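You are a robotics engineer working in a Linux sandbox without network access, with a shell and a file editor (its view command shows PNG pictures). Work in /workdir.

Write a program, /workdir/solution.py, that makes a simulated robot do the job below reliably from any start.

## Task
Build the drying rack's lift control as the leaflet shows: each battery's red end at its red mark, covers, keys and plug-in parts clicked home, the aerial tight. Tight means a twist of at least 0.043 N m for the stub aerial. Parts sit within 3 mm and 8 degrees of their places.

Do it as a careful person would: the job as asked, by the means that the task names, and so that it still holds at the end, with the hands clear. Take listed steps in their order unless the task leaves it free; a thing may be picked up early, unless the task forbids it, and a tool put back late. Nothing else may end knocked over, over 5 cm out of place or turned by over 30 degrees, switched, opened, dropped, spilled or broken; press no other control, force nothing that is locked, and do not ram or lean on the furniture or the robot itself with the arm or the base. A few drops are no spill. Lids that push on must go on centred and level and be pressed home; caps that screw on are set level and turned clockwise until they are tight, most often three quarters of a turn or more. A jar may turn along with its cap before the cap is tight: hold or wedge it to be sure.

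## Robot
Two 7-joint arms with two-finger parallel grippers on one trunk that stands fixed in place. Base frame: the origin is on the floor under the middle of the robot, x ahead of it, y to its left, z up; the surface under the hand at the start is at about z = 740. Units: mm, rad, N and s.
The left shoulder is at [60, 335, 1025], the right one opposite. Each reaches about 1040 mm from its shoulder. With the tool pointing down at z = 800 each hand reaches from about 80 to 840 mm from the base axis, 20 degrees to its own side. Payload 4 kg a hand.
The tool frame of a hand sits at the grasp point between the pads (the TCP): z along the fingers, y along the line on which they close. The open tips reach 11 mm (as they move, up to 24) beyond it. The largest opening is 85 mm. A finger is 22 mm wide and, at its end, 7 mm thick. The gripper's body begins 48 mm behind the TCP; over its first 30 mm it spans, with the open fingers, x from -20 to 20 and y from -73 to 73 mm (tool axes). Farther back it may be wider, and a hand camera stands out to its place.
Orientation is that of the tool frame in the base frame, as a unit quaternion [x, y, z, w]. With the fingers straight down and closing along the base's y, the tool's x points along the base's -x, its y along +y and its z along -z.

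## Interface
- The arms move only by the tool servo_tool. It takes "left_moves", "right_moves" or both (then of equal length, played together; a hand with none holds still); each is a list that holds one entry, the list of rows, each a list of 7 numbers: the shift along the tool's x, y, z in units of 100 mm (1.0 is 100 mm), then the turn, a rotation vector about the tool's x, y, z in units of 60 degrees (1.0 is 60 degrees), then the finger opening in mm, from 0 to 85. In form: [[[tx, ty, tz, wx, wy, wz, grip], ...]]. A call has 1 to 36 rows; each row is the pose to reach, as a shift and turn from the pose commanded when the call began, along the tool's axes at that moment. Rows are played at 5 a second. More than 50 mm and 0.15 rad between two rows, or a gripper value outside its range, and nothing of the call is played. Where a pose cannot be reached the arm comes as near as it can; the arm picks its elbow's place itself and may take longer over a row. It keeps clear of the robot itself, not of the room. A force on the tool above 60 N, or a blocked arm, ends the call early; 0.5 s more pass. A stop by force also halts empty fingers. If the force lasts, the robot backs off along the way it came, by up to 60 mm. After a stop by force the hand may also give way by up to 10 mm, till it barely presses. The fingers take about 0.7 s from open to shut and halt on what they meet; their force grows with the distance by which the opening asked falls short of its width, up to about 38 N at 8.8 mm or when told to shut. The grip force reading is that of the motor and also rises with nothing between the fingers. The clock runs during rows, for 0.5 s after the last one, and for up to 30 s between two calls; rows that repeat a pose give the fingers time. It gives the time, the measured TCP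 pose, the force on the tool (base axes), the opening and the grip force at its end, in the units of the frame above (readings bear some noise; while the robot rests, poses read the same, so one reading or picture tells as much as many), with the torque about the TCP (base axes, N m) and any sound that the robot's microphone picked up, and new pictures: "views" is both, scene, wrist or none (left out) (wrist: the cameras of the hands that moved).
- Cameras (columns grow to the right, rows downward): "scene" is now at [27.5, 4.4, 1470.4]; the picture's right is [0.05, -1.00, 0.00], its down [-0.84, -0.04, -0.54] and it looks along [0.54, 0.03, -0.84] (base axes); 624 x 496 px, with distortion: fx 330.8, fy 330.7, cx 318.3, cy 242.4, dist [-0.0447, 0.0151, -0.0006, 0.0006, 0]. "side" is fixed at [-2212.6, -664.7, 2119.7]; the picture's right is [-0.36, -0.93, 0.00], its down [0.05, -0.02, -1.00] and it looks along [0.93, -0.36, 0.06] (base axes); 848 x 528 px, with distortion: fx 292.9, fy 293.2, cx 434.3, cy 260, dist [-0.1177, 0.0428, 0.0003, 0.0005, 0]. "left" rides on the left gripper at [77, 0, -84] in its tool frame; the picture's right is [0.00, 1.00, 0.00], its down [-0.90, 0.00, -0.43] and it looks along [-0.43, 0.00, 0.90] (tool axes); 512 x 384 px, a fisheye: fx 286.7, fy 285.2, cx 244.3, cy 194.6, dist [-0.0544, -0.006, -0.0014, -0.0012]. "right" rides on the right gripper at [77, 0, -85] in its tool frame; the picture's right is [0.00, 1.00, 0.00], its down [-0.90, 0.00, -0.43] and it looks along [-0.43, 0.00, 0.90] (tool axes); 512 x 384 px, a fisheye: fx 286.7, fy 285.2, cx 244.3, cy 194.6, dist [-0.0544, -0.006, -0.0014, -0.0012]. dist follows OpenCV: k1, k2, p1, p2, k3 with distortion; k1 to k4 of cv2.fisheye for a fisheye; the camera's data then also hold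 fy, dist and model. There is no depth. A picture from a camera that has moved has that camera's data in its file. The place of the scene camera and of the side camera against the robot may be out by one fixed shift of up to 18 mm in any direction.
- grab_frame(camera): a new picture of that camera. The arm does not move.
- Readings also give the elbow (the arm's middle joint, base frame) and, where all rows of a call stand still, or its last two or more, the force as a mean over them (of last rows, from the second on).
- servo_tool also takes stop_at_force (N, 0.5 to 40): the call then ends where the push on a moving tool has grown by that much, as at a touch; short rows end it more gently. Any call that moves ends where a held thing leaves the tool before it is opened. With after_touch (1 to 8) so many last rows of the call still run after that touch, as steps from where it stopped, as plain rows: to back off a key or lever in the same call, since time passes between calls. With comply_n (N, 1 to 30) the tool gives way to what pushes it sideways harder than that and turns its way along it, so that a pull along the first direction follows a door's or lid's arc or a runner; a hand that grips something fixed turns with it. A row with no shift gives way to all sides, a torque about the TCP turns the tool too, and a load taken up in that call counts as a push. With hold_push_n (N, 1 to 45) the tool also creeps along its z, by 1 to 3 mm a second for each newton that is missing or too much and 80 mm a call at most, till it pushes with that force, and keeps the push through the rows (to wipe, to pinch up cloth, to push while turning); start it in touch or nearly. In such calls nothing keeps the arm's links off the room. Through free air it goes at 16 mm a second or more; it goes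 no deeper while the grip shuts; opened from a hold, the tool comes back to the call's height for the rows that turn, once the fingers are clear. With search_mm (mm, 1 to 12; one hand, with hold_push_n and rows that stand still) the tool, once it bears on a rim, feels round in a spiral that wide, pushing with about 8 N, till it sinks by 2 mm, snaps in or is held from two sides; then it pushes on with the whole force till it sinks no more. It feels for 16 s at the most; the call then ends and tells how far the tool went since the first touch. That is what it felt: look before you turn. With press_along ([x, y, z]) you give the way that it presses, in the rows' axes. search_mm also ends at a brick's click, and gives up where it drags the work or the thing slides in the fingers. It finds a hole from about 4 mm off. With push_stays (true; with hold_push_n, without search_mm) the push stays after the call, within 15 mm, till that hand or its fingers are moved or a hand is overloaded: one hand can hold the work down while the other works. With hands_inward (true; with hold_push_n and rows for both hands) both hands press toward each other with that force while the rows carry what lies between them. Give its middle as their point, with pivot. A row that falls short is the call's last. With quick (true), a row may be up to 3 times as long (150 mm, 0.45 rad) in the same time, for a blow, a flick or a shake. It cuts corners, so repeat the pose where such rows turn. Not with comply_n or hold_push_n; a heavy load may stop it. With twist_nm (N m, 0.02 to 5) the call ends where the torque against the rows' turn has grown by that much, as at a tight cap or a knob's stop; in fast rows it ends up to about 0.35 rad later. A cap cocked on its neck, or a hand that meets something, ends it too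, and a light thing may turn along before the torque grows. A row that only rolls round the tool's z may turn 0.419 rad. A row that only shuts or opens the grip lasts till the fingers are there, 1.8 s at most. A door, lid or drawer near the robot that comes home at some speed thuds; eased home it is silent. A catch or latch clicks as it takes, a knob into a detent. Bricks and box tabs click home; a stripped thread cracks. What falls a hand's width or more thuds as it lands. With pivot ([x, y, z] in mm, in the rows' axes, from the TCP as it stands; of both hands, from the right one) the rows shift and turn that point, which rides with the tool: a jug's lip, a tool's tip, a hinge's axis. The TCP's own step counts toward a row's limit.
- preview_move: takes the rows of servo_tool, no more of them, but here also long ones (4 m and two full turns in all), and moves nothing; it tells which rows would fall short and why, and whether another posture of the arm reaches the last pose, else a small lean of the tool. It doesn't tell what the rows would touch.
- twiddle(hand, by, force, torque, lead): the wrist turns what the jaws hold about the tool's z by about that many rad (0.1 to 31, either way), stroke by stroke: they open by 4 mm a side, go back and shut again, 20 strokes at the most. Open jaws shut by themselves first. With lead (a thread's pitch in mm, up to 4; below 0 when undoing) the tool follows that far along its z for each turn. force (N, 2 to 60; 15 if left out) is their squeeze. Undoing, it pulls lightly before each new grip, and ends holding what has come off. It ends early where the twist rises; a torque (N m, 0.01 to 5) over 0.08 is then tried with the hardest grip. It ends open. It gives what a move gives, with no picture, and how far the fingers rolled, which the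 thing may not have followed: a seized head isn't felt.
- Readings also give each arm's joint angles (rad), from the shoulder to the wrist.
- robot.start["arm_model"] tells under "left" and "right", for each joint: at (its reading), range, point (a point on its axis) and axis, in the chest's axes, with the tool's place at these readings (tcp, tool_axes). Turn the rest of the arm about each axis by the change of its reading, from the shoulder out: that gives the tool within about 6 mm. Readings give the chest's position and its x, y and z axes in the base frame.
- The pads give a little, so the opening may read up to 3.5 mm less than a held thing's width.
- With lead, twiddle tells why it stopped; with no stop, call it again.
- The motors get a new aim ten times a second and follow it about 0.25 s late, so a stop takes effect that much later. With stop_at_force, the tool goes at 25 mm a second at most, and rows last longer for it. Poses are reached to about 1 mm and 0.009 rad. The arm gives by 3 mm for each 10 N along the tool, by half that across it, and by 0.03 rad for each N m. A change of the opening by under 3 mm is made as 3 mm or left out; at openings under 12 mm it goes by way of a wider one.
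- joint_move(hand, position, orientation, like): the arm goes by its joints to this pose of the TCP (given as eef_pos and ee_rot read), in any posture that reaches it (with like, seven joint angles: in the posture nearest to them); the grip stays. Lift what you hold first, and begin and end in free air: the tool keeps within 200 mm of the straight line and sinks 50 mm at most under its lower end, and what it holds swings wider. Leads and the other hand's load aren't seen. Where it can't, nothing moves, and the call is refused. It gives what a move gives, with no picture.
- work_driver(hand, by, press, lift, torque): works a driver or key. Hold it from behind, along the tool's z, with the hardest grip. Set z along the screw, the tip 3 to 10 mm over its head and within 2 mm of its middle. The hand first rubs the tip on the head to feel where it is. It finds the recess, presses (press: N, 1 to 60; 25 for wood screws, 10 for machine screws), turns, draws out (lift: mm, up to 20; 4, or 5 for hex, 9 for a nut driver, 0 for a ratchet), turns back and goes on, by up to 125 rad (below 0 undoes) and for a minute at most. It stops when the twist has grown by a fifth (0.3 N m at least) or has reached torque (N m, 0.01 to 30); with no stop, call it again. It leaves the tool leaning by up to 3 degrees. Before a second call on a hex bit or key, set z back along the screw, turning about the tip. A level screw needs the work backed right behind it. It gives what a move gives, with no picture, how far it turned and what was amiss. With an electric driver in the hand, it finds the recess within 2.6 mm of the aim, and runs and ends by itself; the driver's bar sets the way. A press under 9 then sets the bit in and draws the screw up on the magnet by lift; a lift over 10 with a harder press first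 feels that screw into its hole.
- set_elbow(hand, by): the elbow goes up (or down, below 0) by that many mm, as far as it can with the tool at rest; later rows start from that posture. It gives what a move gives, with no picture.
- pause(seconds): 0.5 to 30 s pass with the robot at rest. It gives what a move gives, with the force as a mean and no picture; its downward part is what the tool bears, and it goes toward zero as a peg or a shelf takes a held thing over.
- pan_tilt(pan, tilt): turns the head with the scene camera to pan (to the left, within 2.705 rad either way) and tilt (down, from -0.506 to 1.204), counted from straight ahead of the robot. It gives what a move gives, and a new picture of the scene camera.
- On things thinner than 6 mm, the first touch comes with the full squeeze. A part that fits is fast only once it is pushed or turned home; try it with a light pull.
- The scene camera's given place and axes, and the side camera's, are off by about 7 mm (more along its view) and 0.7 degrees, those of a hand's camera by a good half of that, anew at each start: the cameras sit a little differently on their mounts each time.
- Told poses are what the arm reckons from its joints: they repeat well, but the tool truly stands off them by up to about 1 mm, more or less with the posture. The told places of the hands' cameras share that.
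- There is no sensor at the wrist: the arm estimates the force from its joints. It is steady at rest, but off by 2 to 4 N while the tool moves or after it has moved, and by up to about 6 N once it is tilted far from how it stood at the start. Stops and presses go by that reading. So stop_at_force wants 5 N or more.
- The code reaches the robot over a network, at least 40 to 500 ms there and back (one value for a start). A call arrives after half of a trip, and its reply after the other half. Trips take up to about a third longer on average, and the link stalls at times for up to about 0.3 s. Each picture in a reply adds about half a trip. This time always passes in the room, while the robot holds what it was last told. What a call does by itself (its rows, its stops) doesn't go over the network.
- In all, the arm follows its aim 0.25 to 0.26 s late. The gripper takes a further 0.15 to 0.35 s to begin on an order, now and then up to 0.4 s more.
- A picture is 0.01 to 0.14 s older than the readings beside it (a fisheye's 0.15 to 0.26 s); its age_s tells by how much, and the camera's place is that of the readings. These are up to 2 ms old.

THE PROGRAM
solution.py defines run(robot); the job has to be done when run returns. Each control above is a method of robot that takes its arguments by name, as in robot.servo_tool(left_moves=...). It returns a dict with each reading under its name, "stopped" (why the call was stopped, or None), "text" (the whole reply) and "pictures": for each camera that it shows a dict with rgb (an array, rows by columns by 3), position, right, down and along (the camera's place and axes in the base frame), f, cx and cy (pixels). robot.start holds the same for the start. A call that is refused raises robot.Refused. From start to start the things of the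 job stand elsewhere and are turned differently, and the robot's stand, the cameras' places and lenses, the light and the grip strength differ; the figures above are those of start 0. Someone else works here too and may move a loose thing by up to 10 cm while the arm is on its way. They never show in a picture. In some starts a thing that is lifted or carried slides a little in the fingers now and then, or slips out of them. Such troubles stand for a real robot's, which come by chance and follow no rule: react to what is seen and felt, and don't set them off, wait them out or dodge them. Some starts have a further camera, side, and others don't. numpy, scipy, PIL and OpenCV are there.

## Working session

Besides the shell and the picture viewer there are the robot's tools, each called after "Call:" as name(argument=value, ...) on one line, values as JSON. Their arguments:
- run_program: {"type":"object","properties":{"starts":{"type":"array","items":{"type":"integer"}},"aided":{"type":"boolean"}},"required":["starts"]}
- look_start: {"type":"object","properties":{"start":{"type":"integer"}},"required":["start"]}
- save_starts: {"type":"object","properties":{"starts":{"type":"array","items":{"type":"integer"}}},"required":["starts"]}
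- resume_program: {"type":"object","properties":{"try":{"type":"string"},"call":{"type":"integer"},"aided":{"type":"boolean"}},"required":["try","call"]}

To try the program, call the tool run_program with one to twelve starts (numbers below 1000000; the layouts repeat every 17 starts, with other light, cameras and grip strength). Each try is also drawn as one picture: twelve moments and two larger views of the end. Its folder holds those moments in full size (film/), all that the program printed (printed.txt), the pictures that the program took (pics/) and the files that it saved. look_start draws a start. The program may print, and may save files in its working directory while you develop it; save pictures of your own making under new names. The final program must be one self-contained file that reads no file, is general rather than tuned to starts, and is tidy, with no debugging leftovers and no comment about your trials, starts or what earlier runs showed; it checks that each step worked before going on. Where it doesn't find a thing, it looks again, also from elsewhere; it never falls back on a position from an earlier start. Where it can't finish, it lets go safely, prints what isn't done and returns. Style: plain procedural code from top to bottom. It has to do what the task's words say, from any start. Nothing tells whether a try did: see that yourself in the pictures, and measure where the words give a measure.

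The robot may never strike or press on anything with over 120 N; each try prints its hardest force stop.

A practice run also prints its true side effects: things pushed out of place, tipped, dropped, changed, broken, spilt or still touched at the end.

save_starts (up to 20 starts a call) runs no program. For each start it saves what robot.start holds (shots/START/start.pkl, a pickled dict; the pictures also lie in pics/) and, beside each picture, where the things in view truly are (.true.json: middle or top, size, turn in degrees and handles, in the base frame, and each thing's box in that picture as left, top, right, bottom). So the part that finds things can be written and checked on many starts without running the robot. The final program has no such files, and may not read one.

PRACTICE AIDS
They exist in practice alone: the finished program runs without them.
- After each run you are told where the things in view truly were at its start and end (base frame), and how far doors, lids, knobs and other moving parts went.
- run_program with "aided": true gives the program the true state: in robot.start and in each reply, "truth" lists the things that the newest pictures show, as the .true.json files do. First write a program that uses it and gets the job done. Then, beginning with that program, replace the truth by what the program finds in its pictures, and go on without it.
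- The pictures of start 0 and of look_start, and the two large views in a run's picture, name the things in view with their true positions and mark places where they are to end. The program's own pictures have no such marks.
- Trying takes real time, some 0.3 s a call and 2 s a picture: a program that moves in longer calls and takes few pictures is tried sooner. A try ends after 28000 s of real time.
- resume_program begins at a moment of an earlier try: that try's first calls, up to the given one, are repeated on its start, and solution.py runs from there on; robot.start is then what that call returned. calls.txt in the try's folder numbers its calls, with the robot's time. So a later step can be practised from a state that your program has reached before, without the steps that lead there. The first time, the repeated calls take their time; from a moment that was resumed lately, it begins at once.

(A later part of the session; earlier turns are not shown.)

```bash
cd /workdir; cat src/z_debug.py; cat src/x2_exp.py src/x3_exp.py src/x4_exp.py; echo ------; cat dev/sol.py dev/sv.py dev/t15.py dev/t17.py dev/t4.py; ls runs
```

```text
# ---- development only
import pickle, time
np.set_printoptions(precision=2, suppress=True, linewidth=170)
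LOG = open("log.txt", "a") if __name__ != "sol" else None
def log(*a):
    if LOG: print(*a, file=LOG, flush=True)
    else: print(*a)
def say(*a):
    print(*a)
    if LOG: log(*a)
def d6(T): return np.r_[T[:3, 3], rotvec(T[:3, :3])]
def overlay(view, items, centre, wmm=80, W=400, H=400, gamma=.65):
    C = camera(view); c = np.array(centre, float); a = c - C[:3, 3]; d = norm(a); a /= d
    r = unit(C[:3, 0] - a * (C[:3, 0] @ a)); dn = np.cross(a, r)
    u, w = np.meshgrid((np.arange(W) - W / 2) * wmm / W, (np.arange(H) - H / 2) * wmm / W)
    im = sample(view.picture["rgb"][..., ::-1].copy(), project(view, np.eye(4), c + u[..., None] * r + w[..., None] * dn))
    im = (255 * (im / 255.) ** gamma).astype(np.uint8)
    for k, (m, T) in enumerate(items):
        P = apply(T, m.P[outline(view, m, T)[0]]) - C[:3, 3]
        for x, y in np.stack([P @ r, P @ dn], 1) * (d / (P @ a))[:, None] * W / wmm + [W / 2, H / 2]:
            if abs(x) < 1e4 and abs(y) < 1e4: cv2.circle(im, (int(x * 16), int(y * 16)), 14, [(0, 255, 255), (255, 0, 255), (255, 255, 0)][k % 3], -1, cv2.LINE_AA, 4)
    return im
def grid(ims, n):
    ims = list(ims)
    while len(ims) % n: ims.append(ims[0] * 0)
    return np.vstack([np.hstack(ims[i:i + n]) for i in range(0, len(ims), n)])
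def keep(name, view, **more):
    pickle.dump(dict(pic=view.picture, hand=view.hand, tool=view.tool, grip=view.opening, mount=S.mount[view.hand], **more), open(name + ".pkl", "wb"))
def loadv(f, hand=None):
    d = pickle.load(open(f, "rb"))
    v = make_view(d.get("hand", hand), d["pic"], d["tool"] if "tool" in d else frame(*d["pose"]), d["grip"]); v.d = d; v.name = f
    return v
def odd_lines(r):
    return [l[:150] for l in r["text"].split("\n") if not l.startswith(("clock", "left_", "right_", "chest", "head pan", "left joints allow", "right joints allow", "hardest", "stops so far"))]
def state(hand, tag=""):
    r = S.reply
    say(tag, S.tool[hand][:3, 3], "off", S.tool[hand][:3, 3] - S.aim[hand][:3, 3], "F", r[hand + "_contact_force"], "M", r[hand + "_moment"], "g", opening(hand), r[hand + "_finger_force"], [l[:12] if l.startswith("stopped") else l for l in odd_lines(r)])
class Spy:
    def __init__(self, robot): self.robot = robot; self.start = robot.start; self.Refused = robot.Refused; self.n = 0; self.truths = []; self.truth = None
    def __getattr__(self, name):
        def call(**k):
            r = getattr(self.robot, name)(**k); self.n += 1
            if r.get("truth"): self.truth = r["truth"]; self.truths.append(r["truth"])
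            h = "left" if "left_moves" in k else "right" if "right_moves" in k else k.get("hand")
            brief = {a: b for a, b in k.items() if not a.endswith("_moves") and a != "views"}
            if h and h + "_eef_pos" in r:
                log("  #%d" % self.n, name[:5], h[0], len(k[h + "_moves"][0]) if name == "servo_tool" else "", brief or "", r[h + "_eef_pos"], "F", r[h + "_contact_force"], "g", r[h + "_grip_width"], "el", [round(x) for x in r[h + "_elbow"]], "q", np.round(r[h + "_joint angles"], 1), *odd_lines(r))
            else: log("  #%d" % self.n, name, brief)
            return r
        return call
TRUE_KIND = {"control back shell": "shell", "battery": "battery", "circuit board": "board", "radio module": "radio", "buzzer": "buzzer", "control face plate": "plate",
             "battery cover": "cover", "dimmer wheel": "wheel", "stub aerial": "aerial", **{c + " key cap": c for c in KEY_X}}
def true_frame(t):
    kind = TRUE_KIND[t["name"]]; c = np.array(t["centre"], float)
    if kind == "battery": return frame(c, turn("z", t["yaw"]) @ turn("y", 90))
    R = turn("z", t["yaw"]) @ turn("y", t["tilt"] if t["tilt"] > 45 else 0)
    h = PARTS[kind].high[2]
    return frame(c - R[:, 2] * h / 2, R)

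def from_truth(truth):
    S.table = 740.; S.things = []; S.fixtures = []; S.taken = []; S.hand = None; S.held = None; seen = set()
    for t in truth:
        key = (t["name"], tuple(t["centre"]))
        if key in seen: continue
        seen.add(key)
        if t["name"] in TRUE_KIND:
            it = thing(TRUE_KIND[t["name"]], true_frame(t)); S.things.append(it)
            if it.kind == "shell": S.shell = it
        elif t["name"] == "control leaflet":
            F = flat(*t["centre"][:2], 740, t["yaw"]); S.desk = F @ frame((0, -63 - 290, 0)); S.wall = 290 + 126; S.ends = (-260, 600)
            S.fixtures += placed([box(0, 47, 2000, 106, 0, 330)], F @ frame((0, -63, 0), turn("x", -23))) + placed([box(0, 205, 3000, 300, -500, 1500)], F)
        elif "leaflet" not in t["name"]:
            S.fixtures += placed([box(0, 0, *t["size"][:2], -t["size"][2] / 2, t["size"][2] / 2)], flat(*t["centre"], t["yaw"]))
    for it in S.things:
        if it.kind != "battery" and it.T[2, 2] > .99 and abs(it.T[2, 3] - 740) < 1.5: it.T[2, 3] = 740

def dump(name="state"):
    d = {k: v for k, v in vars(S).items() if k != "robot"}
    d["reply"] = {k: v for k, v in d["reply"].items() if k != "pictures"}
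    pickle.dump(d, open(name + ".pkl", "wb"))
def restore(f):
    vars(S).update(pickle.load(open(f, "rb")))

def pack(views): return [dict(hand=v.hand, picture=v.picture, tool=v.tool, opening=v.opening) for v in views]
def unpack(L): return [make_view(**d) for d in L]

def relocate(view, item):
    T0 = frame(item.T[:3, 3], levelled(item)); T0[2, 3] += S.table - min(apply(T0, p.V)[:, 2].min() for p in PARTS[item.kind].pieces)
    T, share = fit([view], item.model, T0, [3, 3, .1, .03, .03, 3])
    log("relocate", item.kind, d6(inv(item.T) @ T), share)
    if item.kind != "shell": cv2.imwrite("see_%s_%d.jpg" % (item.kind, S.robot.n), overlay(view, [(item.model, T)], T[:3, 3], max(70, PARTS[item.kind].size.max() * 1.4), 500, 400))
    item.T = T
    return share > 0.25

def screw(hand, goal):
    raise Trouble("stop here")

def run(robot):
    try: run2(robot)
    finally: dump()
def run2(robot):
    setup0(robot); from_truth(TRUTH0); S.grip["left"] = 28.; S.hand = "left"
    S.shell.T = truth_of(shot("left"), "shell"); S.shell.T[2, 3] = 740
    mark_built(("battery", "battery", "board", "buzzer", "radio", "cover", "plate", "aerial"))
    move("left", raised(S.aim["left"], 70))
    for kind in ("wheel", "green", "yellow", "red", "blue"):
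        build_in(kind)
        v = shot(S.hand, kind + "_done"); say([(t["name"], t["centre"], t["yaw"], t["tilt"], t["foot_top_z"]) for t in v.truth if TRUE_KIND.get(t["name"]) in (kind, "plate")])

def run(robot):
    setup0(robot); h = "left"; S.grip[h] = 28.
    def tr(tag):
        v = shot(h); A = [t for t in v.truth if t["name"] == "stub aerial"][0]; B = [t for t in v.truth if t["name"] == "control face plate"][0]
        say("  ", tag, A["centre"], A["yaw"], A["tilt"], "plate", B["centre"], B["yaw"], "rel", (A["yaw"] - B["yaw"]) % 360); return np.array(A["centre"]), B["yaw"]
    c, y0 = tr("start"); yaw0 = yaw_and_lean(S.aim[h])[0] + 100
    for k, (tw, pre, by) in enumerate([(.02, 0, 1.5), (.03, 0, .5), (.043, 0, .5), (.06, 0, .5), (.075, 0, .3), (.1, 5, .3), (.14, 5, .3), (.2, 8, .3), (.3, 12, .3), (.5, 20, .3)]):
        A = frame([*(c[:2] - [.5, 0]), 799 + pre * .5], tool_axes(yaw0))
        move(h, A, grip=28, rest=1); move(h, A, grip=0, rest=4)
        if pre: move(h, raised(A, -pre * .7), rest=2, step=2, stop_at_force=40); state(h, "pre")
        r = take(S.robot.twiddle(hand=h, by=by, force=25, torque=tw, lead=1.0)); S.aim[h] = S.tool[h]
        say(tw, pre, "z", S.tool[h][2, 3], "turned", round(wrap(yaw0 - yaw_and_lean(S.tool[h])[0]), 1), odd_lines(r)); c, y = tr(k)

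def run(robot):
    begin(Spy(robot)); S.table = 740.; S.things = []; S.hand = None; S.held = None
    first = draw_back(); find_desk(first); say(d6(S.desk), S.ends, S.foot)
    views = tour()
    say([(v.hand[0], *np.round(apply(inv(S.desk), camera(v)[:3, 3])).astype(int).tolist()) for v in views])
    pickle.dump(dict(first=pack(first), views=pack(views), truths=[robot.start["truth"]] + S.robot.truths, reply={k: v for k, v in S.reply.items() if k != "pictures"}), open("survey.pkl", "wb"))
------
import glob as _g
for _f in sorted(_g.glob('/workdir/src/[a-w]_*.py'))+['/workdir/src/z_debug.py']: exec(compile(open(_f).read(),_f,'exec'))
import glob, json, sys
S.mount={h:np.eye(4) for h in HANDS}
from sol import *
FILES={}
for f in sorted(glob.glob('/workdir/runs/*/survey.pkl')): FILES[int(f.split('start')[1].split('/')[0])]=f
def load(s, desk=True):
    d=pickle.load(open(FILES[s],'rb'))
    S.reply=d['reply']; take(S.reply); S.aim=dict(S.tool); S.mount={h:np.eye(4) for h in HANDS}; S.table=740.; S.things=[]; S.hand=None; S.held=None; S.taken=[]; S.tint={}
    first,views=unpack(d['first']),unpack(d['views'])
    tr={}
    for L in d['truths']:
        for t in L: tr[(t['name'],tuple(np.round(np.array(t['centre'])/3)))]=t
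    if desk: find_desk(first)
    return first,views,list(tr.values())
def mosaic(views,xs,ys,z=0,key='near'):
    P=lattice(S.desk,xs,ys,z); im=np.zeros((*P.shape[:2],3),np.uint8); bd=np.full(P.shape[:2],1e9)
    for v in views:
        val,seen=spread_out(v,[v.image],P); val=val[0]; dist=norm(P-camera(v)[:3,3],axis=2); m=seen&(dist<bd); im[m]=np.clip(val[m][:,::-1],0,255); bd[m]=dist[m]
    return im
if __name__=='__main__':
    ims=[]
    for s in map(int,sys.argv[1:]):
        first,views,tr=load(s)
        im=mosaic(views,S.ends[0]+np.arange(-20,900,1.),np.arange(450,-20,-1.),8); cv2.putText(im,str(s),(5,20),0,.7,(0,255,255),2); ims.append(im)
    cv2.imwrite('/workdir/pics/v.jpg',grid(ims,2)); print(sorted(FILES)); print(tr[0])
from t9 import true_things
from t14 import *
from sol import align, calibrate
KINDS=("plate","cover","board","battery","battery","aerial","radio","green","red","blue","yellow","wheel","buzzer")
def middle(it):
    p=PARTS[it.kind]; return apply(it.T,(p.low+p.high)/2)
def picture(views):
    xs,ys=S.ends[0]+np.arange(-20,900,1.),np.arange(450,-20,-1.); im=mosaic(views,xs,ys,8)
    def px(V): q=apply(inv(S.desk),V); return np.int32(np.c_[q[:,0]-xs[0],ys[0]-q[:,1]])
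    for p in S.fixtures[1:]:
        h=p.V[:,2].max()-S.table; V=p.V[:4]
        cv2.polylines(im,[cv2.convexHull(px(V))],True,(255,255,0) if h<9 else (0,255,0) if h<15 else (0,255,255) if h<31 else (0,128,255) if h<51 else (0,0,255))
    for t in S.things: cv2.polylines(im,[cv2.convexHull(px(placed(t.pieces,t.T)[0].V))],True,(255,0,255))
    return im
if __name__=='__main__':
  for s in map(int,sys.argv[1:]):
    first,views,tr=load(s); L=true_things(tr); t0=time.time(); align(views); S.shell=thing('shell')
    S.leaflets=S.fixtures; locate(views,('plate','cover')); calibrate(views,S.things); find_desk(first+views); find_leaflets(views); t1=time.time(); locate(views,KINDS)
    out=[]
    for it in S.things:
        e=min([norm(middle(it)-t.t['centre']) for t in L if t.kind==it.kind]+[99]); sc=sorted([q for q,T in it.all if norm(T-it.T)>12])
        out.append('%s %.2f%s%s'%(it.kind[:4],it.score,'/%.2f'%sc[-1] if sc and sc[-1]>.4*it.score else '','(E%.1f)'%e if e>1.6 else ''))
    print(s,'%.0f %.0f'%(t1-t0,time.time()-t1),'z %.1f'%S.table,len(S.things),len(S.fixtures),' '.join(out),flush=True)
    im=picture(views); cv2.putText(im,str(s),(5,20),0,.7,(0,255,255),2); cv2.imwrite('/workdir/pics/m%d.jpg'%s,im)
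    dump('/workdir/dev/st%d'%s)
from t9 import true_things
from sv import *
def dimple(view,T):
    """How much darker the middle of the key's lower face looks than its rim, and how well the view shows that face."""
    g=np.arange(-6,6.1,1.5); P=lattice(T,g,g); val,seen=spread_out(view,[np.log(view.image.sum(2)+10)],P)
    ray=camera(view)[:3,3]-T[:3,3]; facing=-unit(ray)@T[:3,2]
    mid=np.maximum(*np.abs(np.meshgrid(g,g)))
    return (np.median(val[0][(mid>4)&(mid<5)])-val[0][mid<2].mean()), facing*seen.all(), norm(ray)
ims=[]
for s in FILES:
    first,views,tr=load(s,False); restore('st%d.pkl'%s); L=true_things(tr); row=[]
    for v in views: v.screens=v.screens+S.leaflets
    for it in S.things:
        if it.kind in KEY_X:
            t=[t for t in L if t.kind==it.kind]
            T=it.T
            if t and t[0].T[:3,2]@T[:3,2]<0: T=T@frame((0,0,20.8),turn('x',180))
            F=T@frame((0,0,20.8),turn('x',180)); e=[]
            for Q in (T,F):
                D=[d for d in (dimple(v,Q) for v in views) if d[1]>.3 and d[2]<450]; w=np.array([(d[1]/d[2]*300)**3 for d in D])
                e.append((np.dot(w,[d[0] for d in D])/max(w.sum(),1e-9),w.sum()))
            row.append('%s %+.2f(%.2f) %+.2f(%.2f) %s'%(it.kind[:3],*e[0],*e[1],'' if t and abs(t[0].T[:3,2]@T[:3,2])>.95 else '?'))
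    print(s,' | '.join(row))
from sol import *
def load(s):
    d=pickle.load(open('/workdir/shots/%d/start.pkl'%s,'rb'))
    class R: start=d
    begin(R); tr=[]
    for c in ('scene','left','right'): tr+=json.load(open(f'/workdir/shots/{s}/pics/000_{c}.true.json'))['things']
    from_truth(tr)
if __name__=='__main__':
  for s in map(int,sys.argv[1:]):
    try: load(s); S.desk; S.shell
    except AttributeError: print(s,'incomplete'); continue
    print('start',s)
    for kind in ("battery","battery","board","buzzer","radio","cover","plate","aerial","wheel","green","yellow","red","blue"):
        L=[t for t in S.things if t.kind==kind]
        if not L: print('  missing',kind); continue
        item=L[0]; out=[]
        for k in range(4):
            t0=time.time(); way=next_move(item)
            if not way: out.append('NONE %.1fs'%(time.time()-t0)); break
            out.append('%s c%.0f lean%.0f %.1fs'%(way.hand[0],way.cost,norm(yaw_and_lean(way.grasp)[1]),time.time()-t0)+' gap %.1f'%gap(hand_balls(way.width+4),way.release,obstacles(item))); S.hand=way.hand
            if way.final: break
            item.T=way.target
        print('  ',kind,out)
        seat=inv(S.shell.T)@way.target if way else free_seats(kind)[0]
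        S.things.remove(item); seat=min(free_seats(kind),key=lambda q:norm(q-seat)); S.taken.append((kind,seat[1,3])); S.shell.pieces=S.shell.pieces+placed(item.pieces,seat)
002_start3
003_start0
004_start0
005_start0
006_start0
007_start0
008_start0
009_start0
010_start0
011_start0
012_start12
013_start0
014_start0
015_start0
016_start0
017_start0
018_start0
019_start0
020_start0
021_start0
022_start0
022_start12
022_start3
023_start3
023_start5
024_start18
024_start19
024_start21
024_start23
024_start24
024_start25
024_start26
025_start27
025_start28
025_start30
025_start31
025_start32
025_start33
```

```bash
cd /workdir; cat src/x0_common.py src/x1_exp.py; cat runs/021*/log.txt | tail -60; cat start0/pics/000_scene.true.json 2>/dev/null | head -30; ls shots shots/0 shots/0/pics
```

```text
def setup0(robot):
    begin(Spy(robot))
    S.mount = {"left": nudge(np.r_[-3.458, -4.223, 5.476, -1.043, 0.249, -0.470]), "right": nudge(np.r_[1.333, -4.160, -2.814, 0.031, -0.304, 0.665])}
    S.grip = {h: (85. if opening(h) > 80 else 0.) for h in HANDS}
    S.table = 740.; S.n = 0
def shot(hand, name=None):
    r = S.robot.grab_frame(camera=hand); v = make_view(hand, r["pictures"][hand], S.tool[hand], opening(hand)); v.truth = r.get("truth") or []
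    if name: keep(name, v, truth=v.truth)
    return v
def truth_of(v, kind, near=None):
    L = [true_frame(t) for t in v.truth if TRUE_KIND.get(t["name"]) == kind]
    return min(L, key=lambda T: norm(T[:2, 3] - near[:2]) if near is not None else 0)
def over(hand, T, z=830., grip=None):
    a = S.aim[hand].copy(); a[2, 3] = max(z, a[2, 3]); b = T.copy(); b[2, 3] = max(z, T[2, 3])
    move(hand, a, b, T, grip=grip, rest=2)
FLAT = [3, 3, .7, .2, .2, 3]
def xpick(hand, kind, near, yaw, width, low, name, point=(0, 0, 0), axis=0):
    """yaw: rough tool yaw; part axis index that the tool x follows"""
    over(hand, frame([*near, 815], tool_axes(yaw)), grip=width + 14)
    v = shot(hand, name + "_look"); T = truth_of(v, kind, np.array(near))
    if kind not in ("battery",) and T[2, 2] > .9: T[2, 3] = 740
    T, q = fit([v], MODELS[kind], T, FLAT); say(name, "fit", d6(T), q)
    if axis is not None: yaw += wrap(heading(T[:3, axis]) - yaw, 180 if kind not in KEY_COLOURS else 90)
    p = apply(T, np.array(point, float)); G = frame([p[0], p[1], 740 + low + tip(width)], tool_axes(yaw))
    move(hand, raised(G, 25), rest=1); move(hand, G, step=8, rest=2); state(hand, "down")
    move(hand, G, grip=0, rest=6); state(hand, "shut")
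    H = inv(S.tool[hand]) @ T
    move(hand, raised(G, 60), step=20, rest=2)
    v = shot(hand, name + "_held"); T2, q = fit([v], MODELS[kind], S.tool[hand] @ H, [1, 1, .4, 1, 1, 1])
    H2 = inv(S.tool[hand]) @ T2; say(" held", d6(H), d6(inv(H) @ H2), q)
    cv2.imwrite(name + "_held.jpg", overlay(v, [(MODELS[kind], T2)], T2[:3, 3], 150 if width > 40 else 70, 600, 450))
    return H2
def xalign(hand, kind, H, shell, seat, gap, name, built):
    over(hand, raised(shell @ seat @ inv(H), gap))
    v = shot(hand, name + "_over"); T, q = fit([v], MODELS[kind], S.tool[hand] @ H, [1, 1, .4, 1, 1, 1])
    H2 = inv(S.tool[hand]) @ T; say(" over", d6(inv(H) @ H2), q)
    v.screens += placed(PIECES[kind], T); m = model(built, 2.5)
    sh, q = fit([v], m, shell, FLAT); say(" shell", d6(sh), q)
    pass
    cv2.imwrite(name + "_over.jpg", overlay(v, [(MODELS[kind], T), (m, sh)], (sh @ seat)[:3, 3], 170, 800, 600))
    return H2, sh
def xdescend(hand, H, shell, seat, start, force=7, beyond=3):
    G = shell @ seat @ inv(H)
    move(hand, raised(G, start + 6), step=5, rest=1); state(hand, " near")
    e = G[:3, 3] - S.tool[hand][:3, 3]; G2 = G.copy(); G2[:2, 3] = S.aim[hand][:2, 3] + e[:2]
    move(hand, raised(G2, start + 4), raised(G2, -beyond), step=1.5, stop_at_force=force); rel(hand, H, shell, seat, " touch")
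def rel(hand, H, shell, seat, tag):
    state(hand, tag); say("    rel", d6(inv(shell @ seat) @ S.tool[hand] @ H))
def push(hand, n, rows=8, **k):
    return play(hand, [S.aim[hand]] * rows, hold_push_n=n, **k)

def retreat(h, dz):
    z = S.tool[h][2, 3]
    move(h, raised(S.aim[h], dz), rest=2); say("   retreat", dz, round(S.tool[h][2, 3] - z, 1)); S.aim[h] = S.tool[h]
def shove(h, n):
    return move(h, raised(S.aim[h], -10 - n), step=2, stop_at_force=n)
def underside(kind):
    a = S.aim["right"]
    move("right", raised(a, 120), frame([380, -60, 980], tool_axes(-10, (70, 0, 0))), rest=2)
    shot("left", kind + "_under"); move("right", raised(a, 120))
def base_built():
    built = list(PIECES["shell"])
    for side in (1, -1): built += placed(PIECES["battery"], frame([BAY_X, side * SLOT_Y, 15], turn("y", 90 * side)))
    return built + placed(PIECES['board'], BOARD_SEAT) + placed(PIECES['radio'], BOARD_TOP @ flat(-8, 12.5, 0)) + placed(PIECES['buzzer'], BOARD_TOP @ flat(21, 12.5, 0))

def tolerance(h, kind, H, shell, seat, built, start, offsets, force=10):
    m = model(built, 2.5)
    for dx, dy in offsets:
        G = shell @ seat @ inv(H)
        move(h, raised(S.aim[h], 10), raised(G, start + 8), step=8, rest=2)
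        v = shot(h); T, q1 = fit([v], MODELS[kind], S.tool[h] @ H, [1, 1, .4, 1, 1, 1]); H = inv(S.tool[h]) @ T
        v.screens += placed(PIECES[kind], T); new, q = fit([v], m, shell, [3, 3, .1, .05, .05, 3]); moved = d6(inv(shell) @ new)[[0, 1, 5]]; shell = new
        want = shell @ seat @ frame((dx, dy, 0)) @ inv(H)
        move(h, raised(want, start + 4), step=2, rest=1)
        G2 = want.copy(); G2[:2, 3] = S.aim[h][:2, 3] + want[:2, 3] - S.tool[h][:2, 3]
        move(h, raised(G2, start + 1), step=1.5, rest=1); before = d6(inv(shell @ seat) @ S.tool[h] @ H)[:3]
        r = move(h, raised(G2, -15), step=1.5, stop_at_force=force)
        say(kind, (dx, dy), "shell moved", moved, "q %.2f %.2f" % (q1, q), "before", before, "after", d6(inv(shell @ seat) @ S.tool[h] @ H)[:3], "snap" in r["text"])
    return H, shell
OFFS = [(0, 0), (.8, 0), (-.8, 0), (0, .8), (0, -.8), (1.5, 0), (-1.5, 0), (0, 1.5), (0, -1.5), (2.3, 0), (-2.3, 0), (0, 2.3), (0, -2.3)]

def searching(h, kind, H, shell, seat, built, start, offsets, force=10, width=3):
    m = model(built, 2.5)
    for dx, dy in offsets:
        G = shell @ seat @ inv(H)
        move(h, raised(S.aim[h], 18), rest=1); S.aim[h] = S.tool[h]; move(h, raised(G, start + 8), step=8, rest=2)
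        v = shot(h); T, q1 = fit([v], MODELS[kind], S.tool[h] @ H, [1, 1, .4, 1, 1, 1]); H = inv(S.tool[h]) @ T
        v.screens += placed(PIECES[kind], T); new, q = fit([v], m, shell, [3, 3, .1, .05, .05, 3]); moved = d6(inv(shell) @ new)[[0, 1, 5]]; shell = new
        want = shell @ seat @ frame((dx, dy, 0)) @ inv(H)
        move(h, raised(want, start + 4), raised(want, -15), step=1.5, stop_at_force=6); before = d6(inv(shell @ seat) @ S.tool[h] @ H)[:3]
        t = S.reply["clock"]
        r = push(h, force, 6, search_mm=width)
        say(kind, (dx, dy), "shell moved", moved, "q %.2f %.2f" % (q1, q), "before", before, "after", d6(inv(shell @ seat) @ S.tool[h] @ H)[:3], round(r["clock"] - t, 1), [l for l in r["text"].split("\n") if "search" in l or "heard" in l or "stopped" in l] or odd_lines(r))
    return H, shell

TRUTH0 = [{'name': 'control back shell', 'centre': [583.0, 55.0, 748.0], 'size': [200.0, 58.0, 17.0], 'yaw': -52.0, 'tilt': 0, 'foot_top_z': [740.0, 757.0]}, {'name': 'battery', 'centre': [371.0, 180.0, 747.0], 'size': [50.0, 14.0, 14.0], 'yaw': 112.0, 'tilt': 135, 'foot_top_z': [737.0, 757.0]}, {'name': 'battery', 'centre': [501.0, 151.0, 747.0], 'size': [50.0, 14.0, 14.0], 'yaw': 48.0, 'tilt': 0, 'foot_top_z': [740.0, 754.0]}, {'name': 'circuit board', 'centre': [327.0, 49.0, 753.0], 'size': [122.0, 49.0, 26.0], 'yaw': -59.0, 'tilt': 0, 'foot_top_z': [740.0, 766.0]}, {'name': 'radio module', 'centre': [442.0, -130.0, 745.0], 'size': [30.0, 14.0, 10.0], 'yaw': -6.0, 'tilt': 0, 'foot_top_z': [740.0, 749.0]}, {'name': 'buzzer', 'centre': [385.0, -53.0, 745.0], 'size': [14.0, 14.0, 10.0], 'yaw': 7.0, 'tilt': 0, 'foot_top_z': [740.0, 750.0]}, {'name': 'control face plate', 'centre': [486.0, -63.0, 749.0], 'size': [130.0, 58.0, 18.0], 'yaw': -39.0, 'tilt': 0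, 'foot_top_z': [740.0, 757.0]}, {'name': 'battery cover', 'centre': [743.0, -134.0, 749.0], 'size': [69.0, 58.0, 18.0], 'yaw': 75.0, 'tilt': 0, 'foot_top_z': [740.0, 757.0]}, {'name': 'dimmer wheel', 'centre': [598.0, -154.0, 747.0], 'size': [20.0, 20.0, 15.0], 'yaw': 104.0, 'tilt': 0, 'foot_top_z': [740.0, 755.0]}, {'name': 'stub aerial', 'centre': [642.0, -104.0, 748.0], 'size': [19.0, 19.0, 48.0], 'yaw': 97.0, 'tilt': 99, 'foot_top_z': [734.0, 761.0]}, {'name': 'green key cap', 'centre': [455.0, 63.0, 748.0], 'size': [16.0, 16.0, 21.0], 'yaw': 70.0, 'tilt': 90, 'foot_top_z': [740.0, 756.0]}, {'name': 'red key cap', 'centre': [715.0, -35.0, 748.0], 'size': [16.0, 16.0, 21.0], 'yaw': 31.0, 'tilt': 90, 'foot_top_z': [740.0, 756.0]}, {'name': 'blue key cap', 'centre': [541.0, -172.0, 748.0], 'size': [16.0, 16.0, 21.0], 'yaw': -97.0, 'tilt': 90, 'foot_top_z': [740.0, 756.0]}, {'name': 'yellow key cap', 'centre': [564.0, -251.0, 748.0], 'size': [16.0, 16.0, 21.0], 'yaw': -38.0, 'tilt': 90, 'foot_top_z': [740.0, 756.0]}, {'name': 'control leaflet', 'centre': [678.0, 140.0, 887.0], 'size': [420.0, 126.0, 293.0], 'yaw': -45.0, 'tilt': 0, 'foot_top_z': [740.0, 1033.0]}, {'name': 'battery rest', 'centre': [444.0, 189.0, 743.0], 'size': [44.0, 80.0, 7.0], 'yaw': -45.0, 'tilt': 0, 'foot_top_z': [740.0, 747.0]}]

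def mark_built(kinds):
    for kind in kinds:
        item = next(t for t in S.things if t.kind == kind); seat = free_seats(kind)[0]
        S.things.remove(item); S.taken.append((kind, seat[1, 3])); S.shell.pieces = S.shell.pieces + placed(item.pieces, seat)
    S.shell.model = model(S.shell.pieces, 2.5)
laid [ 0.08  0.3  -0.3   0.24 -0.22 -0.24]
  #114 servo r 4  [504.0, 20.5, 763.4] F [1.2, 1.3, -0.5] g 26.4 el [200, 56, 1117] q7 -2.218
  #115 servo r 5  [503.3, 20.7, 819.2] F [1.0, 2.5, -2.7] g 26.4 el [192, 47, 1156] q7 -2.168
red ('right', True, np.float64(6.2), array([513.54,   3.61, 775.88]), np.float64(-149.99999999999997), array([ 0., -0.,  0.]), array([594.69,  36.14, 758.17,   0.  ,   0.01,  40.65])) 0.1
  #116 servo r 24  [513.2, 4.1, 820.8] F [-0.1, 0.9, 0.7] g 26.4 el [342, -195, 1306] q7 -0.323
  #117 grab_frame {'camera': 'right'}
relocate red [ 0.01 -0.15 -0.    0.   -0.    0.15] 0.7986531
  #118 servo r 2  [513.4, 3.7, 798.2] F [1.8, 1.0, -0.4] g 26.4 el [350, -190, 1296] q7 -0.323
  #119 servo r 6 {'stop_at_force': 12} [513.2, 3.3, 775.2] F [1.9, 0.8, 0.0] g 26.4 el [357, -184, 1285] q7 -0.328
  #120 servo r 6  [513.3, 3.3, 775.7] F [2.0, 0.8, 0.3] g 16.1 el [357, -184, 1285] q7 -0.328
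  #121 servo r 4  [512.9, 3.4, 806.4] F [0.5, 0.0, -1.7] g 16.1 el [347, -192, 1300] q7 -0.318
  #122 servo r 18  [594.8, 35.5, 824.7] F [0.1, 0.9, 0.1] g 16.1 el [413, -206, 1217] q7 1.37
  #123 grab_frame {'camera': 'right'}
hold red [-0.42  0.18  0.05 -0.08  0.46  0.09] [-0.21  0.22  0.05] 0.77195174
relocate shell [ 0.1  -0.01 -0.11  0.01 -0.01 -0.3 ] 0.72206116
  #124 servo r 4  [594.1, 35.7, 806.0] F [1.2, 0.2, 1.7] g 16.1 el [415, -203, 1212] q7 1.351
  #125 servo r 14 {'stop_at_force': 8} [594.8, 36.1, 794.2] F [1.4, 0.3, -0.3] g 16.1 el [420, -204, 1203] q7 1.339 heard: snap stopped in row 14 (right hand): the force on the tool changed by as much as was asked; the commanded pose now lies on the row's line, as far along as 
engage red [0. 0.] [0.46 0.05 0.38] True
  #126 servo r 4  [594.0, 36.2, 794.3] F [2.1, 0.9, -0.3] g 20.9 el [420, -205, 1204] q7 1.337
  #127 servo r 4  [593.9, 36.6, 835.3] F [0.8, -1.3, -0.3] g 20.9 el [411, -206, 1222] q7 1.358
  #128 grab_frame {'camera': 'right'}
[('control face plate', [611.0, 35.0, 759.0], -49.0, 0, [750.0, 768.0]), ('red key cap', [594.0, 37.0, 769.0], -140.0, 0, [758.0, 779.0])]
blue ('right', False, np.float64(10.0), array([ 539.3 , -185.88,  767.54]), np.float64(83.00000000000001), array([34.74, -4.27,  0.  ]), array([513.24,   3.53, 740.  ,   0.  ,   0.  , -60.  ])) 0.2
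  #129 set_e r  {'hand': 'right', 'by': 100} [593.8, 35.9, 834.8] F [1.4, 0.5, -0.8] g 20.9 el [377, -167, 1248] q7 1.532 right hand out of reach, approached as far as the arm can: row 1
  #130 servo r 36  [540.2, -179.1, 834.4] F [0.9, 0.0, 0.9] g 28.1 el [334, -319, 1344] q7 -0.77
  #131 servo r 4  [538.7, -185.6, 811.8] F [1.1, 0.4, 0.1] g 28.1 el [350, -325, 1330] q7 -0.789
  #132 grab_frame {'camera': 'right'}
relocate blue [ 0.1  -0.6   0.33 -0.33  0.   -0.  ] 0.79350734
  #133 servo r 2  [537.6, -186.2, 789.1] F [1.1, 1.4, 3.4] g 28.1 el [364, -329, 1316] q7 -0.731
  #134 servo r 6 {'stop_at_force': 12} [538.2, -185.8, 767.3] F [0.4, 0.1, 3.2] g 27.6 el [377, -333, 1301] q7 -0.682
  #135 servo r 6  [538.1, -185.8, 767.3] F [0.4, -0.1, 3.2] g 16.1 el [377, -333, 1301] q7 -0.681
  #136 servo r 4  [538.0, -186.2, 797.3] F [-0.2, -0.5, 0.5] g 16.1 el [359, -328, 1321] q7 -0.754
  #137 servo r 21  [503.7, 20.4, 793.8] F [1.6, 1.1, -0.6] g 16.1 el [133, 80, 1087] q7 -1.887
  #138 grab_frame {'camera': 'right'}
hold blue [-0.33 -0.01  0.06  0.03 -0.77 -0.04] [-0.64 -0.02  0.06] 0.55992585
  #139 servo r 3  [503.6, 20.3, 771.7] F [0.4, 2.3, -0.1] g 16.1 el [135, 82, 1069] q7 -1.918
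  #140 servo r 8 {'stop_at_force': 6} [503.9, 20.6, 764.5] F [0.6, 2.2, -0.2] g 16.1 el [136, 82, 1063] q7 -1.927 stopped in row 8 (right hand): the force on the tool changed by as much as was asked; the commanded pose now lies on the row's line, as far along as t
laid [-0.19  0.43  0.07  0.07  0.03 -0.17]
  #141 servo r 4  [503.9, 20.6, 764.6] F [0.6, 2.3, -0.9] g 26.4 el [136, 82, 1063] q7 -1.927
  #142 servo r 5  [503.3, 21.0, 819.7] F [1.3, 1.7, -1.7] g 26.4 el [130, 78, 1101] q7 -1.876
blue ('right', True, np.float64(4.5), array([513.52,   3.91, 775.88]), np.float64(120.00000000000001), array([ 0., -0.,  0.]), array([610.14,  17.73, 758.07,   0.  ,  -0.01, -49.66])) 0.1
  #143 set_e r  {'hand': 'right', 'by': 100} [503.6, 20.2, 819.2] F [0.0, 1.7, -1.0] g 26.4 el [214, 35, 1166] q7 -2.238 right hand out of reach, approached as far as the arm can: row 1
  #144 servo r 12  [513.9, 4.4, 821.0] F [0.2, 0.0, -0.4] g 26.4 el [325, -171, 1310] q7 -1.759
  #145 grab_frame {'camera': 'right'}
relocate blue [ 0.16 -0.8  -0.01 -0.    0.   -0.29] 0.67840844
  #146 servo r 2  [512.9, 4.2, 797.8] F [0.9, -0.6, -0.9] g 25.9 el [332, -164, 1300] q7 -1.768
  #147 servo r 6 {'stop_at_force': 12} [512.6, 4.0, 776.3] F [1.6, 1.3, 1.2] g 25.9 el [339, -159, 1290] q7 -1.77
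  #148 servo r 6  [512.6, 4.1, 776.4] F [1.5, 1.2, 1.6] g 16.1 el [339, -159, 1290] q7 -1.77
  #149 servo r 4  [513.1, 3.4, 806.4] F [0.6, -0.5, -0.2] g 16.1 el [328, -166, 1304] q7 -1.761
  #150 servo r 8  [609.5, 18.3, 825.4] F [0.5, 0.5, -0.3] g 16.1 el [375, -160, 1245] q7 -1.501
  #151 grab_frame {'camera': 'right'}
hold blue [-0.58  0.13 -0.06 -0.06  0.74  0.08] [-0.24  0.16 -0.07] 0.74011886
relocate shell [ 0.28 -0.21 -0.   -0.   -0.    0.33] 0.74184924
  #152 servo r 4  [610.4, 18.2, 806.3] F [1.1, 0.4, 0.1] g 16.1 el [382, -160, 1236] q7 -1.485
  #153 servo r 14 {'stop_at_force': 8} [610.7, 18.4, 794.8] F [0.9, 1.2, 0.8] g 16.1 el [384, -159, 1231] q7 -1.482 heard: snap stopped in row 14 (right hand): the force on the tool changed by as much as was asked; the commanded pose now lies on the row's line, as far along as 
engage blue [0. 0.] [0.34 0.65 0.39] True
  #154 servo r 4  [610.0, 18.3, 793.9] F [1.1, 1.7, -0.1] g 20.9 el [384, -159, 1231] q7 -1.484
  #155 servo r 4  [610.2, 18.2, 834.4] F [0.7, -0.2, 0.0] g 20.9 el [376, -163, 1248] q7 -1.477
  #156 grab_frame {'camera': 'right'}
[('control face plate', [611.0, 35.0, 759.0], -49.0, 0, [750.0, 768.0]), ('blue key cap', [611.0, 18.0, 769.0], 131.0, 0, [758.0, 779.0])]
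shots:
0
1
10
11
12
13
14
15
16
2
3
4
5
6
7
8
9

shots/0:
pics
start.pkl

shots/0/pics:
000_left.json
000_left.png
000_left.true.json
000_right.json
000_right.png
000_right.true.json
000_scene.json
000_scene.png
000_scene.true.json
000_side.json
000_side.png
000_side.true.json
```

View /workdir/pics/m0.jpg

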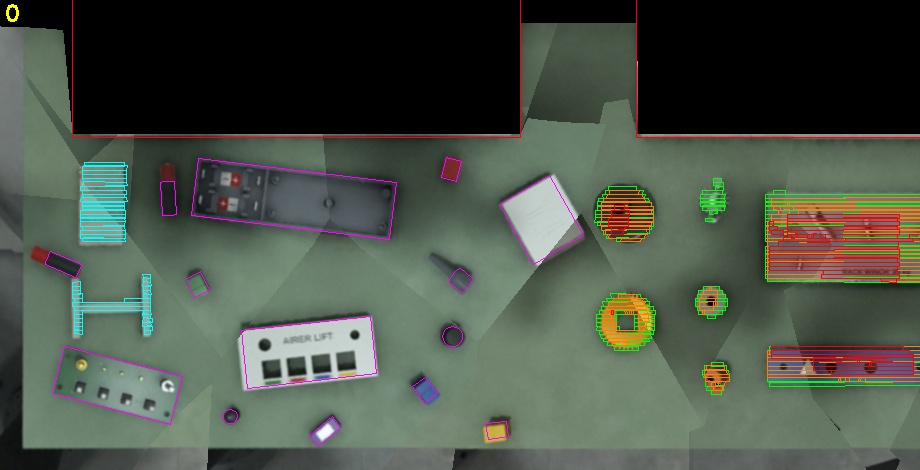

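```bash
cd /workdir; ls runs/014_start0 runs/021_start0 | head -80; grep -n -i -E "radio|battery|board" runs/014_start0/log.txt | cut -c1-220 | head -60; cat runs/019_start0/printed.txt | cut -c1-260 | head -40
```

```text
runs/014_start0:
calls.txt
film
film.png
log.txt
over_aerial_140.jpg
over_battery_12.jpg
over_battery_26.jpg
over_board_39.jpg
over_buzzer_52.jpg
over_cover_82.jpg
over_plate_97.jpg
over_radio_67.jpg
pics
printed.txt
see_aerial_105.jpg
see_aerial_120.jpg
see_aerial_134.jpg
see_battery_19.jpg
see_battery_6.jpg
see_board_33.jpg
see_buzzer_46.jpg
see_cover_76.jpg
see_plate_90.jpg
see_radio_60.jpg
solution.py
state.pkl

runs/021_start0:
blue_done.pkl
calls.txt
film
film.png
green_done.pkl
log.txt
over_blue_151.jpg
over_green_54.jpg
over_red_123.jpg
over_wheel_12.jpg
over_yellow_85.jpg
pics
printed.txt
red_done.pkl
see_blue_132.jpg
see_blue_145.jpg
see_green_22.jpg
see_green_34.jpg
see_green_47.jpg
see_red_105.jpg
see_red_117.jpg
see_red_92.jpg
see_wheel_6.jpg
see_yellow_65.jpg
see_yellow_78.jpg
solution.py
state.pkl
wheel_done.pkl
yellow_done.pkl
1:battery ('left', True, np.float64(3.5), array([371.  , 180.  , 768.98]), np.float64(112.0), array([ 0.,  0., -0.]), array([532.82,  98.92, 755.  , -96.18,  46.91,  96.18])) 0.0
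8:relocate battery [ 0.08  0.22 -0.28  1.15  0.   -0.  ] 0.63349956
15:hold battery [-0.16  0.36  0.15 -0.    1.03  0.33] [0.22 0.36 0.15] 0.55979496
19:engage battery [0. 0.] [ 0.71 -0.15  4.05] False
24:battery ('left', True, np.float64(14.2), array([498.16, 147.85, 769.98]), np.float64(-132.0), array([ 7.43, -6.69,  0.  ]), array([552.28, 114.53, 754.82,  39.94,  83.42, -39.95])) 0.0
27:relocate battery [ 0.07  0.48 -0.62 -1.04 -0.    0.  ] 0.6307745
35:hold battery [ 0.39  0.4   0.04 -0.04  0.67  0.19] [0.65 0.41 0.03] 0.642559
39:engage battery [0. 0.] [0.37 0.47 4.1 ] False
44:board ('left', True, np.float64(6.8), array([327.  ,  49.  , 761.82]), np.float64(121.0), array([ 0., -0.,  0.]), array([605.23,  29.21, 749.85,   0.01,   0.  , -50.91])) 0.0
47:relocate board [ 0.52  0.09  0.02 -0.    0.01  0.05] 0.6485636
54:hold board [ 0.27  0.63 -0.01 -0.1  -0.82  0.08] [-0.01  0.67 -0.01] 0.639002
58:engage board [0. 0.] [ 0.57  0.16 -0.32] False
82:radio ('right', True, np.float64(10.0), array([ 450.31, -130.87,  768.25]), np.float64(174.00000000000003), array([ 2.09, 19.89, -0.  ]), array([608.66,  42.95, 752.98,   0.  ,   0.01, -49.64])) 0.1
86:relocate radio [-0.42 -0.9   0.01  0.    0.    0.13] 0.83427936
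94:hold radio [-0.46  0.18 -0.13  0.08 -0.1   0.46] [-0.51  0.15 -0.13] 0.7716164
98:engage radio [0. 0.] [0.44 0.33 3.05] False
105:NO CLICK radio
   start [594.0, 70.0, 795.0] -52.0 0 plate [611.0, 32.0, 759.0] -49.0 rel 357.0
0 [593.9  68.  797.2] off [0. 0. 0.] F [0.2, 1.1, 7.5] M [-0.03, 0.01, 0.06] g 18.0 37.8 []
   turned 161.9 
   0 [594.0, 67.0, 794.0] 145.0 0 plate [610.0, 29.0, 759.0] -49.0 rel 194.0
1 [591.6  68.9 797.7] off [0. 0. 0.] F [-0.6, 0.5, 0.6] M [-0.05, -0.04, 0.07] g 18.5 37.6 ['stopped in r']
   turned 4.0 stopped in row 3 (left hand): the torque grew by the amount asked; the commanded pose is now the mea
   1 [594.0, 67.0, 794.0] 141.0 0 plate [610.0, 29.0, 759.0] -49.0 rel 190.0
2 [594.9  67.1 796.7] off [0. 0. 0.] F [1.6, 0.4, 6.8] M [-0.19, 0.12, 0.08] g 18.0 37.8 []
   turned 162.1 
   2 [594.0, 66.0, 794.0] -21.0 0 plate [610.0, 29.0, 759.0] -49.0 rel 28.0
3 [592.5  68.1 796.1] off [0. 0. 0.] F [-0.9, 0.2, -1.8] M [-0.05, -0.05, -0.02] g 18.5 38.5 ['stopped in r']
   turned 5.2 stopped in row 3 (left hand): the torque grew by the amount asked; the commanded pose is now the mea
   3 [594.0, 67.0, 794.0] -27.0 0 plate [610.0, 29.0, 759.0] -49.0 rel 22.0
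4 [592.1  68.8 796.8] off [0. 0. 0.] F [-0.5, 1.5, -0.9] M [-0.16, 0.01, -0.04] g 18.5 37.8 ['stopped in r']
   turned 3.9 stopped in row 3 (left hand): the torque grew by the amount asked; the commanded pose is now the mea
   4 [594.0, 67.0, 794.0] -31.0 0 plate [610.0, 29.0, 759.0] -49.0 rel 18.0
5 [592.8  68.2 795.9] off [0. 0. 0.] F [0.5, 1.6, -1.0] M [-0.23, 0.06, -0.01] g 18.5 37.5 ['stopped in r']
   turned 3.0 stopped in row 2 (left hand): the torque grew by the amount asked; the commanded pose is now the mea
   5 [594.0, 67.0, 794.0] -34.0 0 plate [610.0, 28.0, 759.0] -49.0 rel 15.0
6 [593.   67.9 795.7] off [0. 0. 0.] F [1.3, 0.8, -3.5] M [-0.07, 0.2, 0.01] g 18.5 37.6 ['stopped in r']
   turned 12.4 stopped in row 4 (left hand): the torque grew by the amount asked; the commanded pose is now the mea
   6 [594.0, 66.0, 794.0] -47.0 0 plate [610.0, 28.0, 759.0] -49.0 rel 2.0
7 [592.9  68.4 795.8] off [0. 0. 0.] F [-0.3, 0.9, -1.4] M [-0.12, 0.0, 0.01] g 18.0 37.3 ['stopped in r']
   turned 19.7 stopped in row 5 (left hand): the torque grew by the amount asked; the commanded pose is now the mea
   7 [594.0, 66.0, 794.0] -67.0 0 plate [610.0, 28.0, 759.0] -49.0 rel 342.0
8 [592.5  67.8 795.7] off [0. 0. 0.] F [1.1, 1.2, 0.4] M [-0.15, 0.17, 0.06] g 18.5 38.2 ['stopped in r']
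   turned 2.4 stopped in row 2 (left hand): the torque grew by the amount asked; the commanded pose is now the mea
   8 [594.0, 66.0, 794.0] -69.0 0 plate [610.0, 28.0, 759.0] -49.0 rel 340.0
9 [593.5  68.  795.4] off [0. 0. 0.] F [-3.9, 3.1, 18.4] M [0.09, 0.33, -0.02] g 18.5 37.2 []
   turned 20.7 
   9 [595.0, 66.0, 793.0] -90.0 0 plate [611.0, 28.0, 759.0] -49.0 rel 319.0
10 [592.   68.1 791.4] off [0. 0. 0.] F [-0.3, 1.6, 1.1] M [-0.26, -0.06, 0.0] g 18.0 38.1 ['stopped in r']
   turned 5.8 stopped in row 3 (left hand): the torque grew by the amount asked; the commanded pose is now the mea
   10 [594.0, 66.0, 794.0] -95.0 0 plate [611.0, 28.0, 759.0] -49.0 rel 314.0
11 [594.1  67.4 795.3] off [0. 0. 0.] F [-6.9, 4.9, 20.3] M [-0.1, 0.03, 0.0] g 18.0 37.6 []
   turned 20.9 
   11 [595.0, 65.0, 793.0] -116.0 0 plate [611.0, 27.0, 759.0] -50.0 rel 294.0
12 [592.6  68.3 791.3] off [0. 0. 0.] F [-2.1, 1.9, 18.6] M [-0.09, 0.3, 0.1] g 18.5 37.5 []
   turned 20.7 
   12 [595.0, 65.0, 793.0] -133.0 0 plate [611.0, 27.0, 759.0] -50.0 rel 277.0
```

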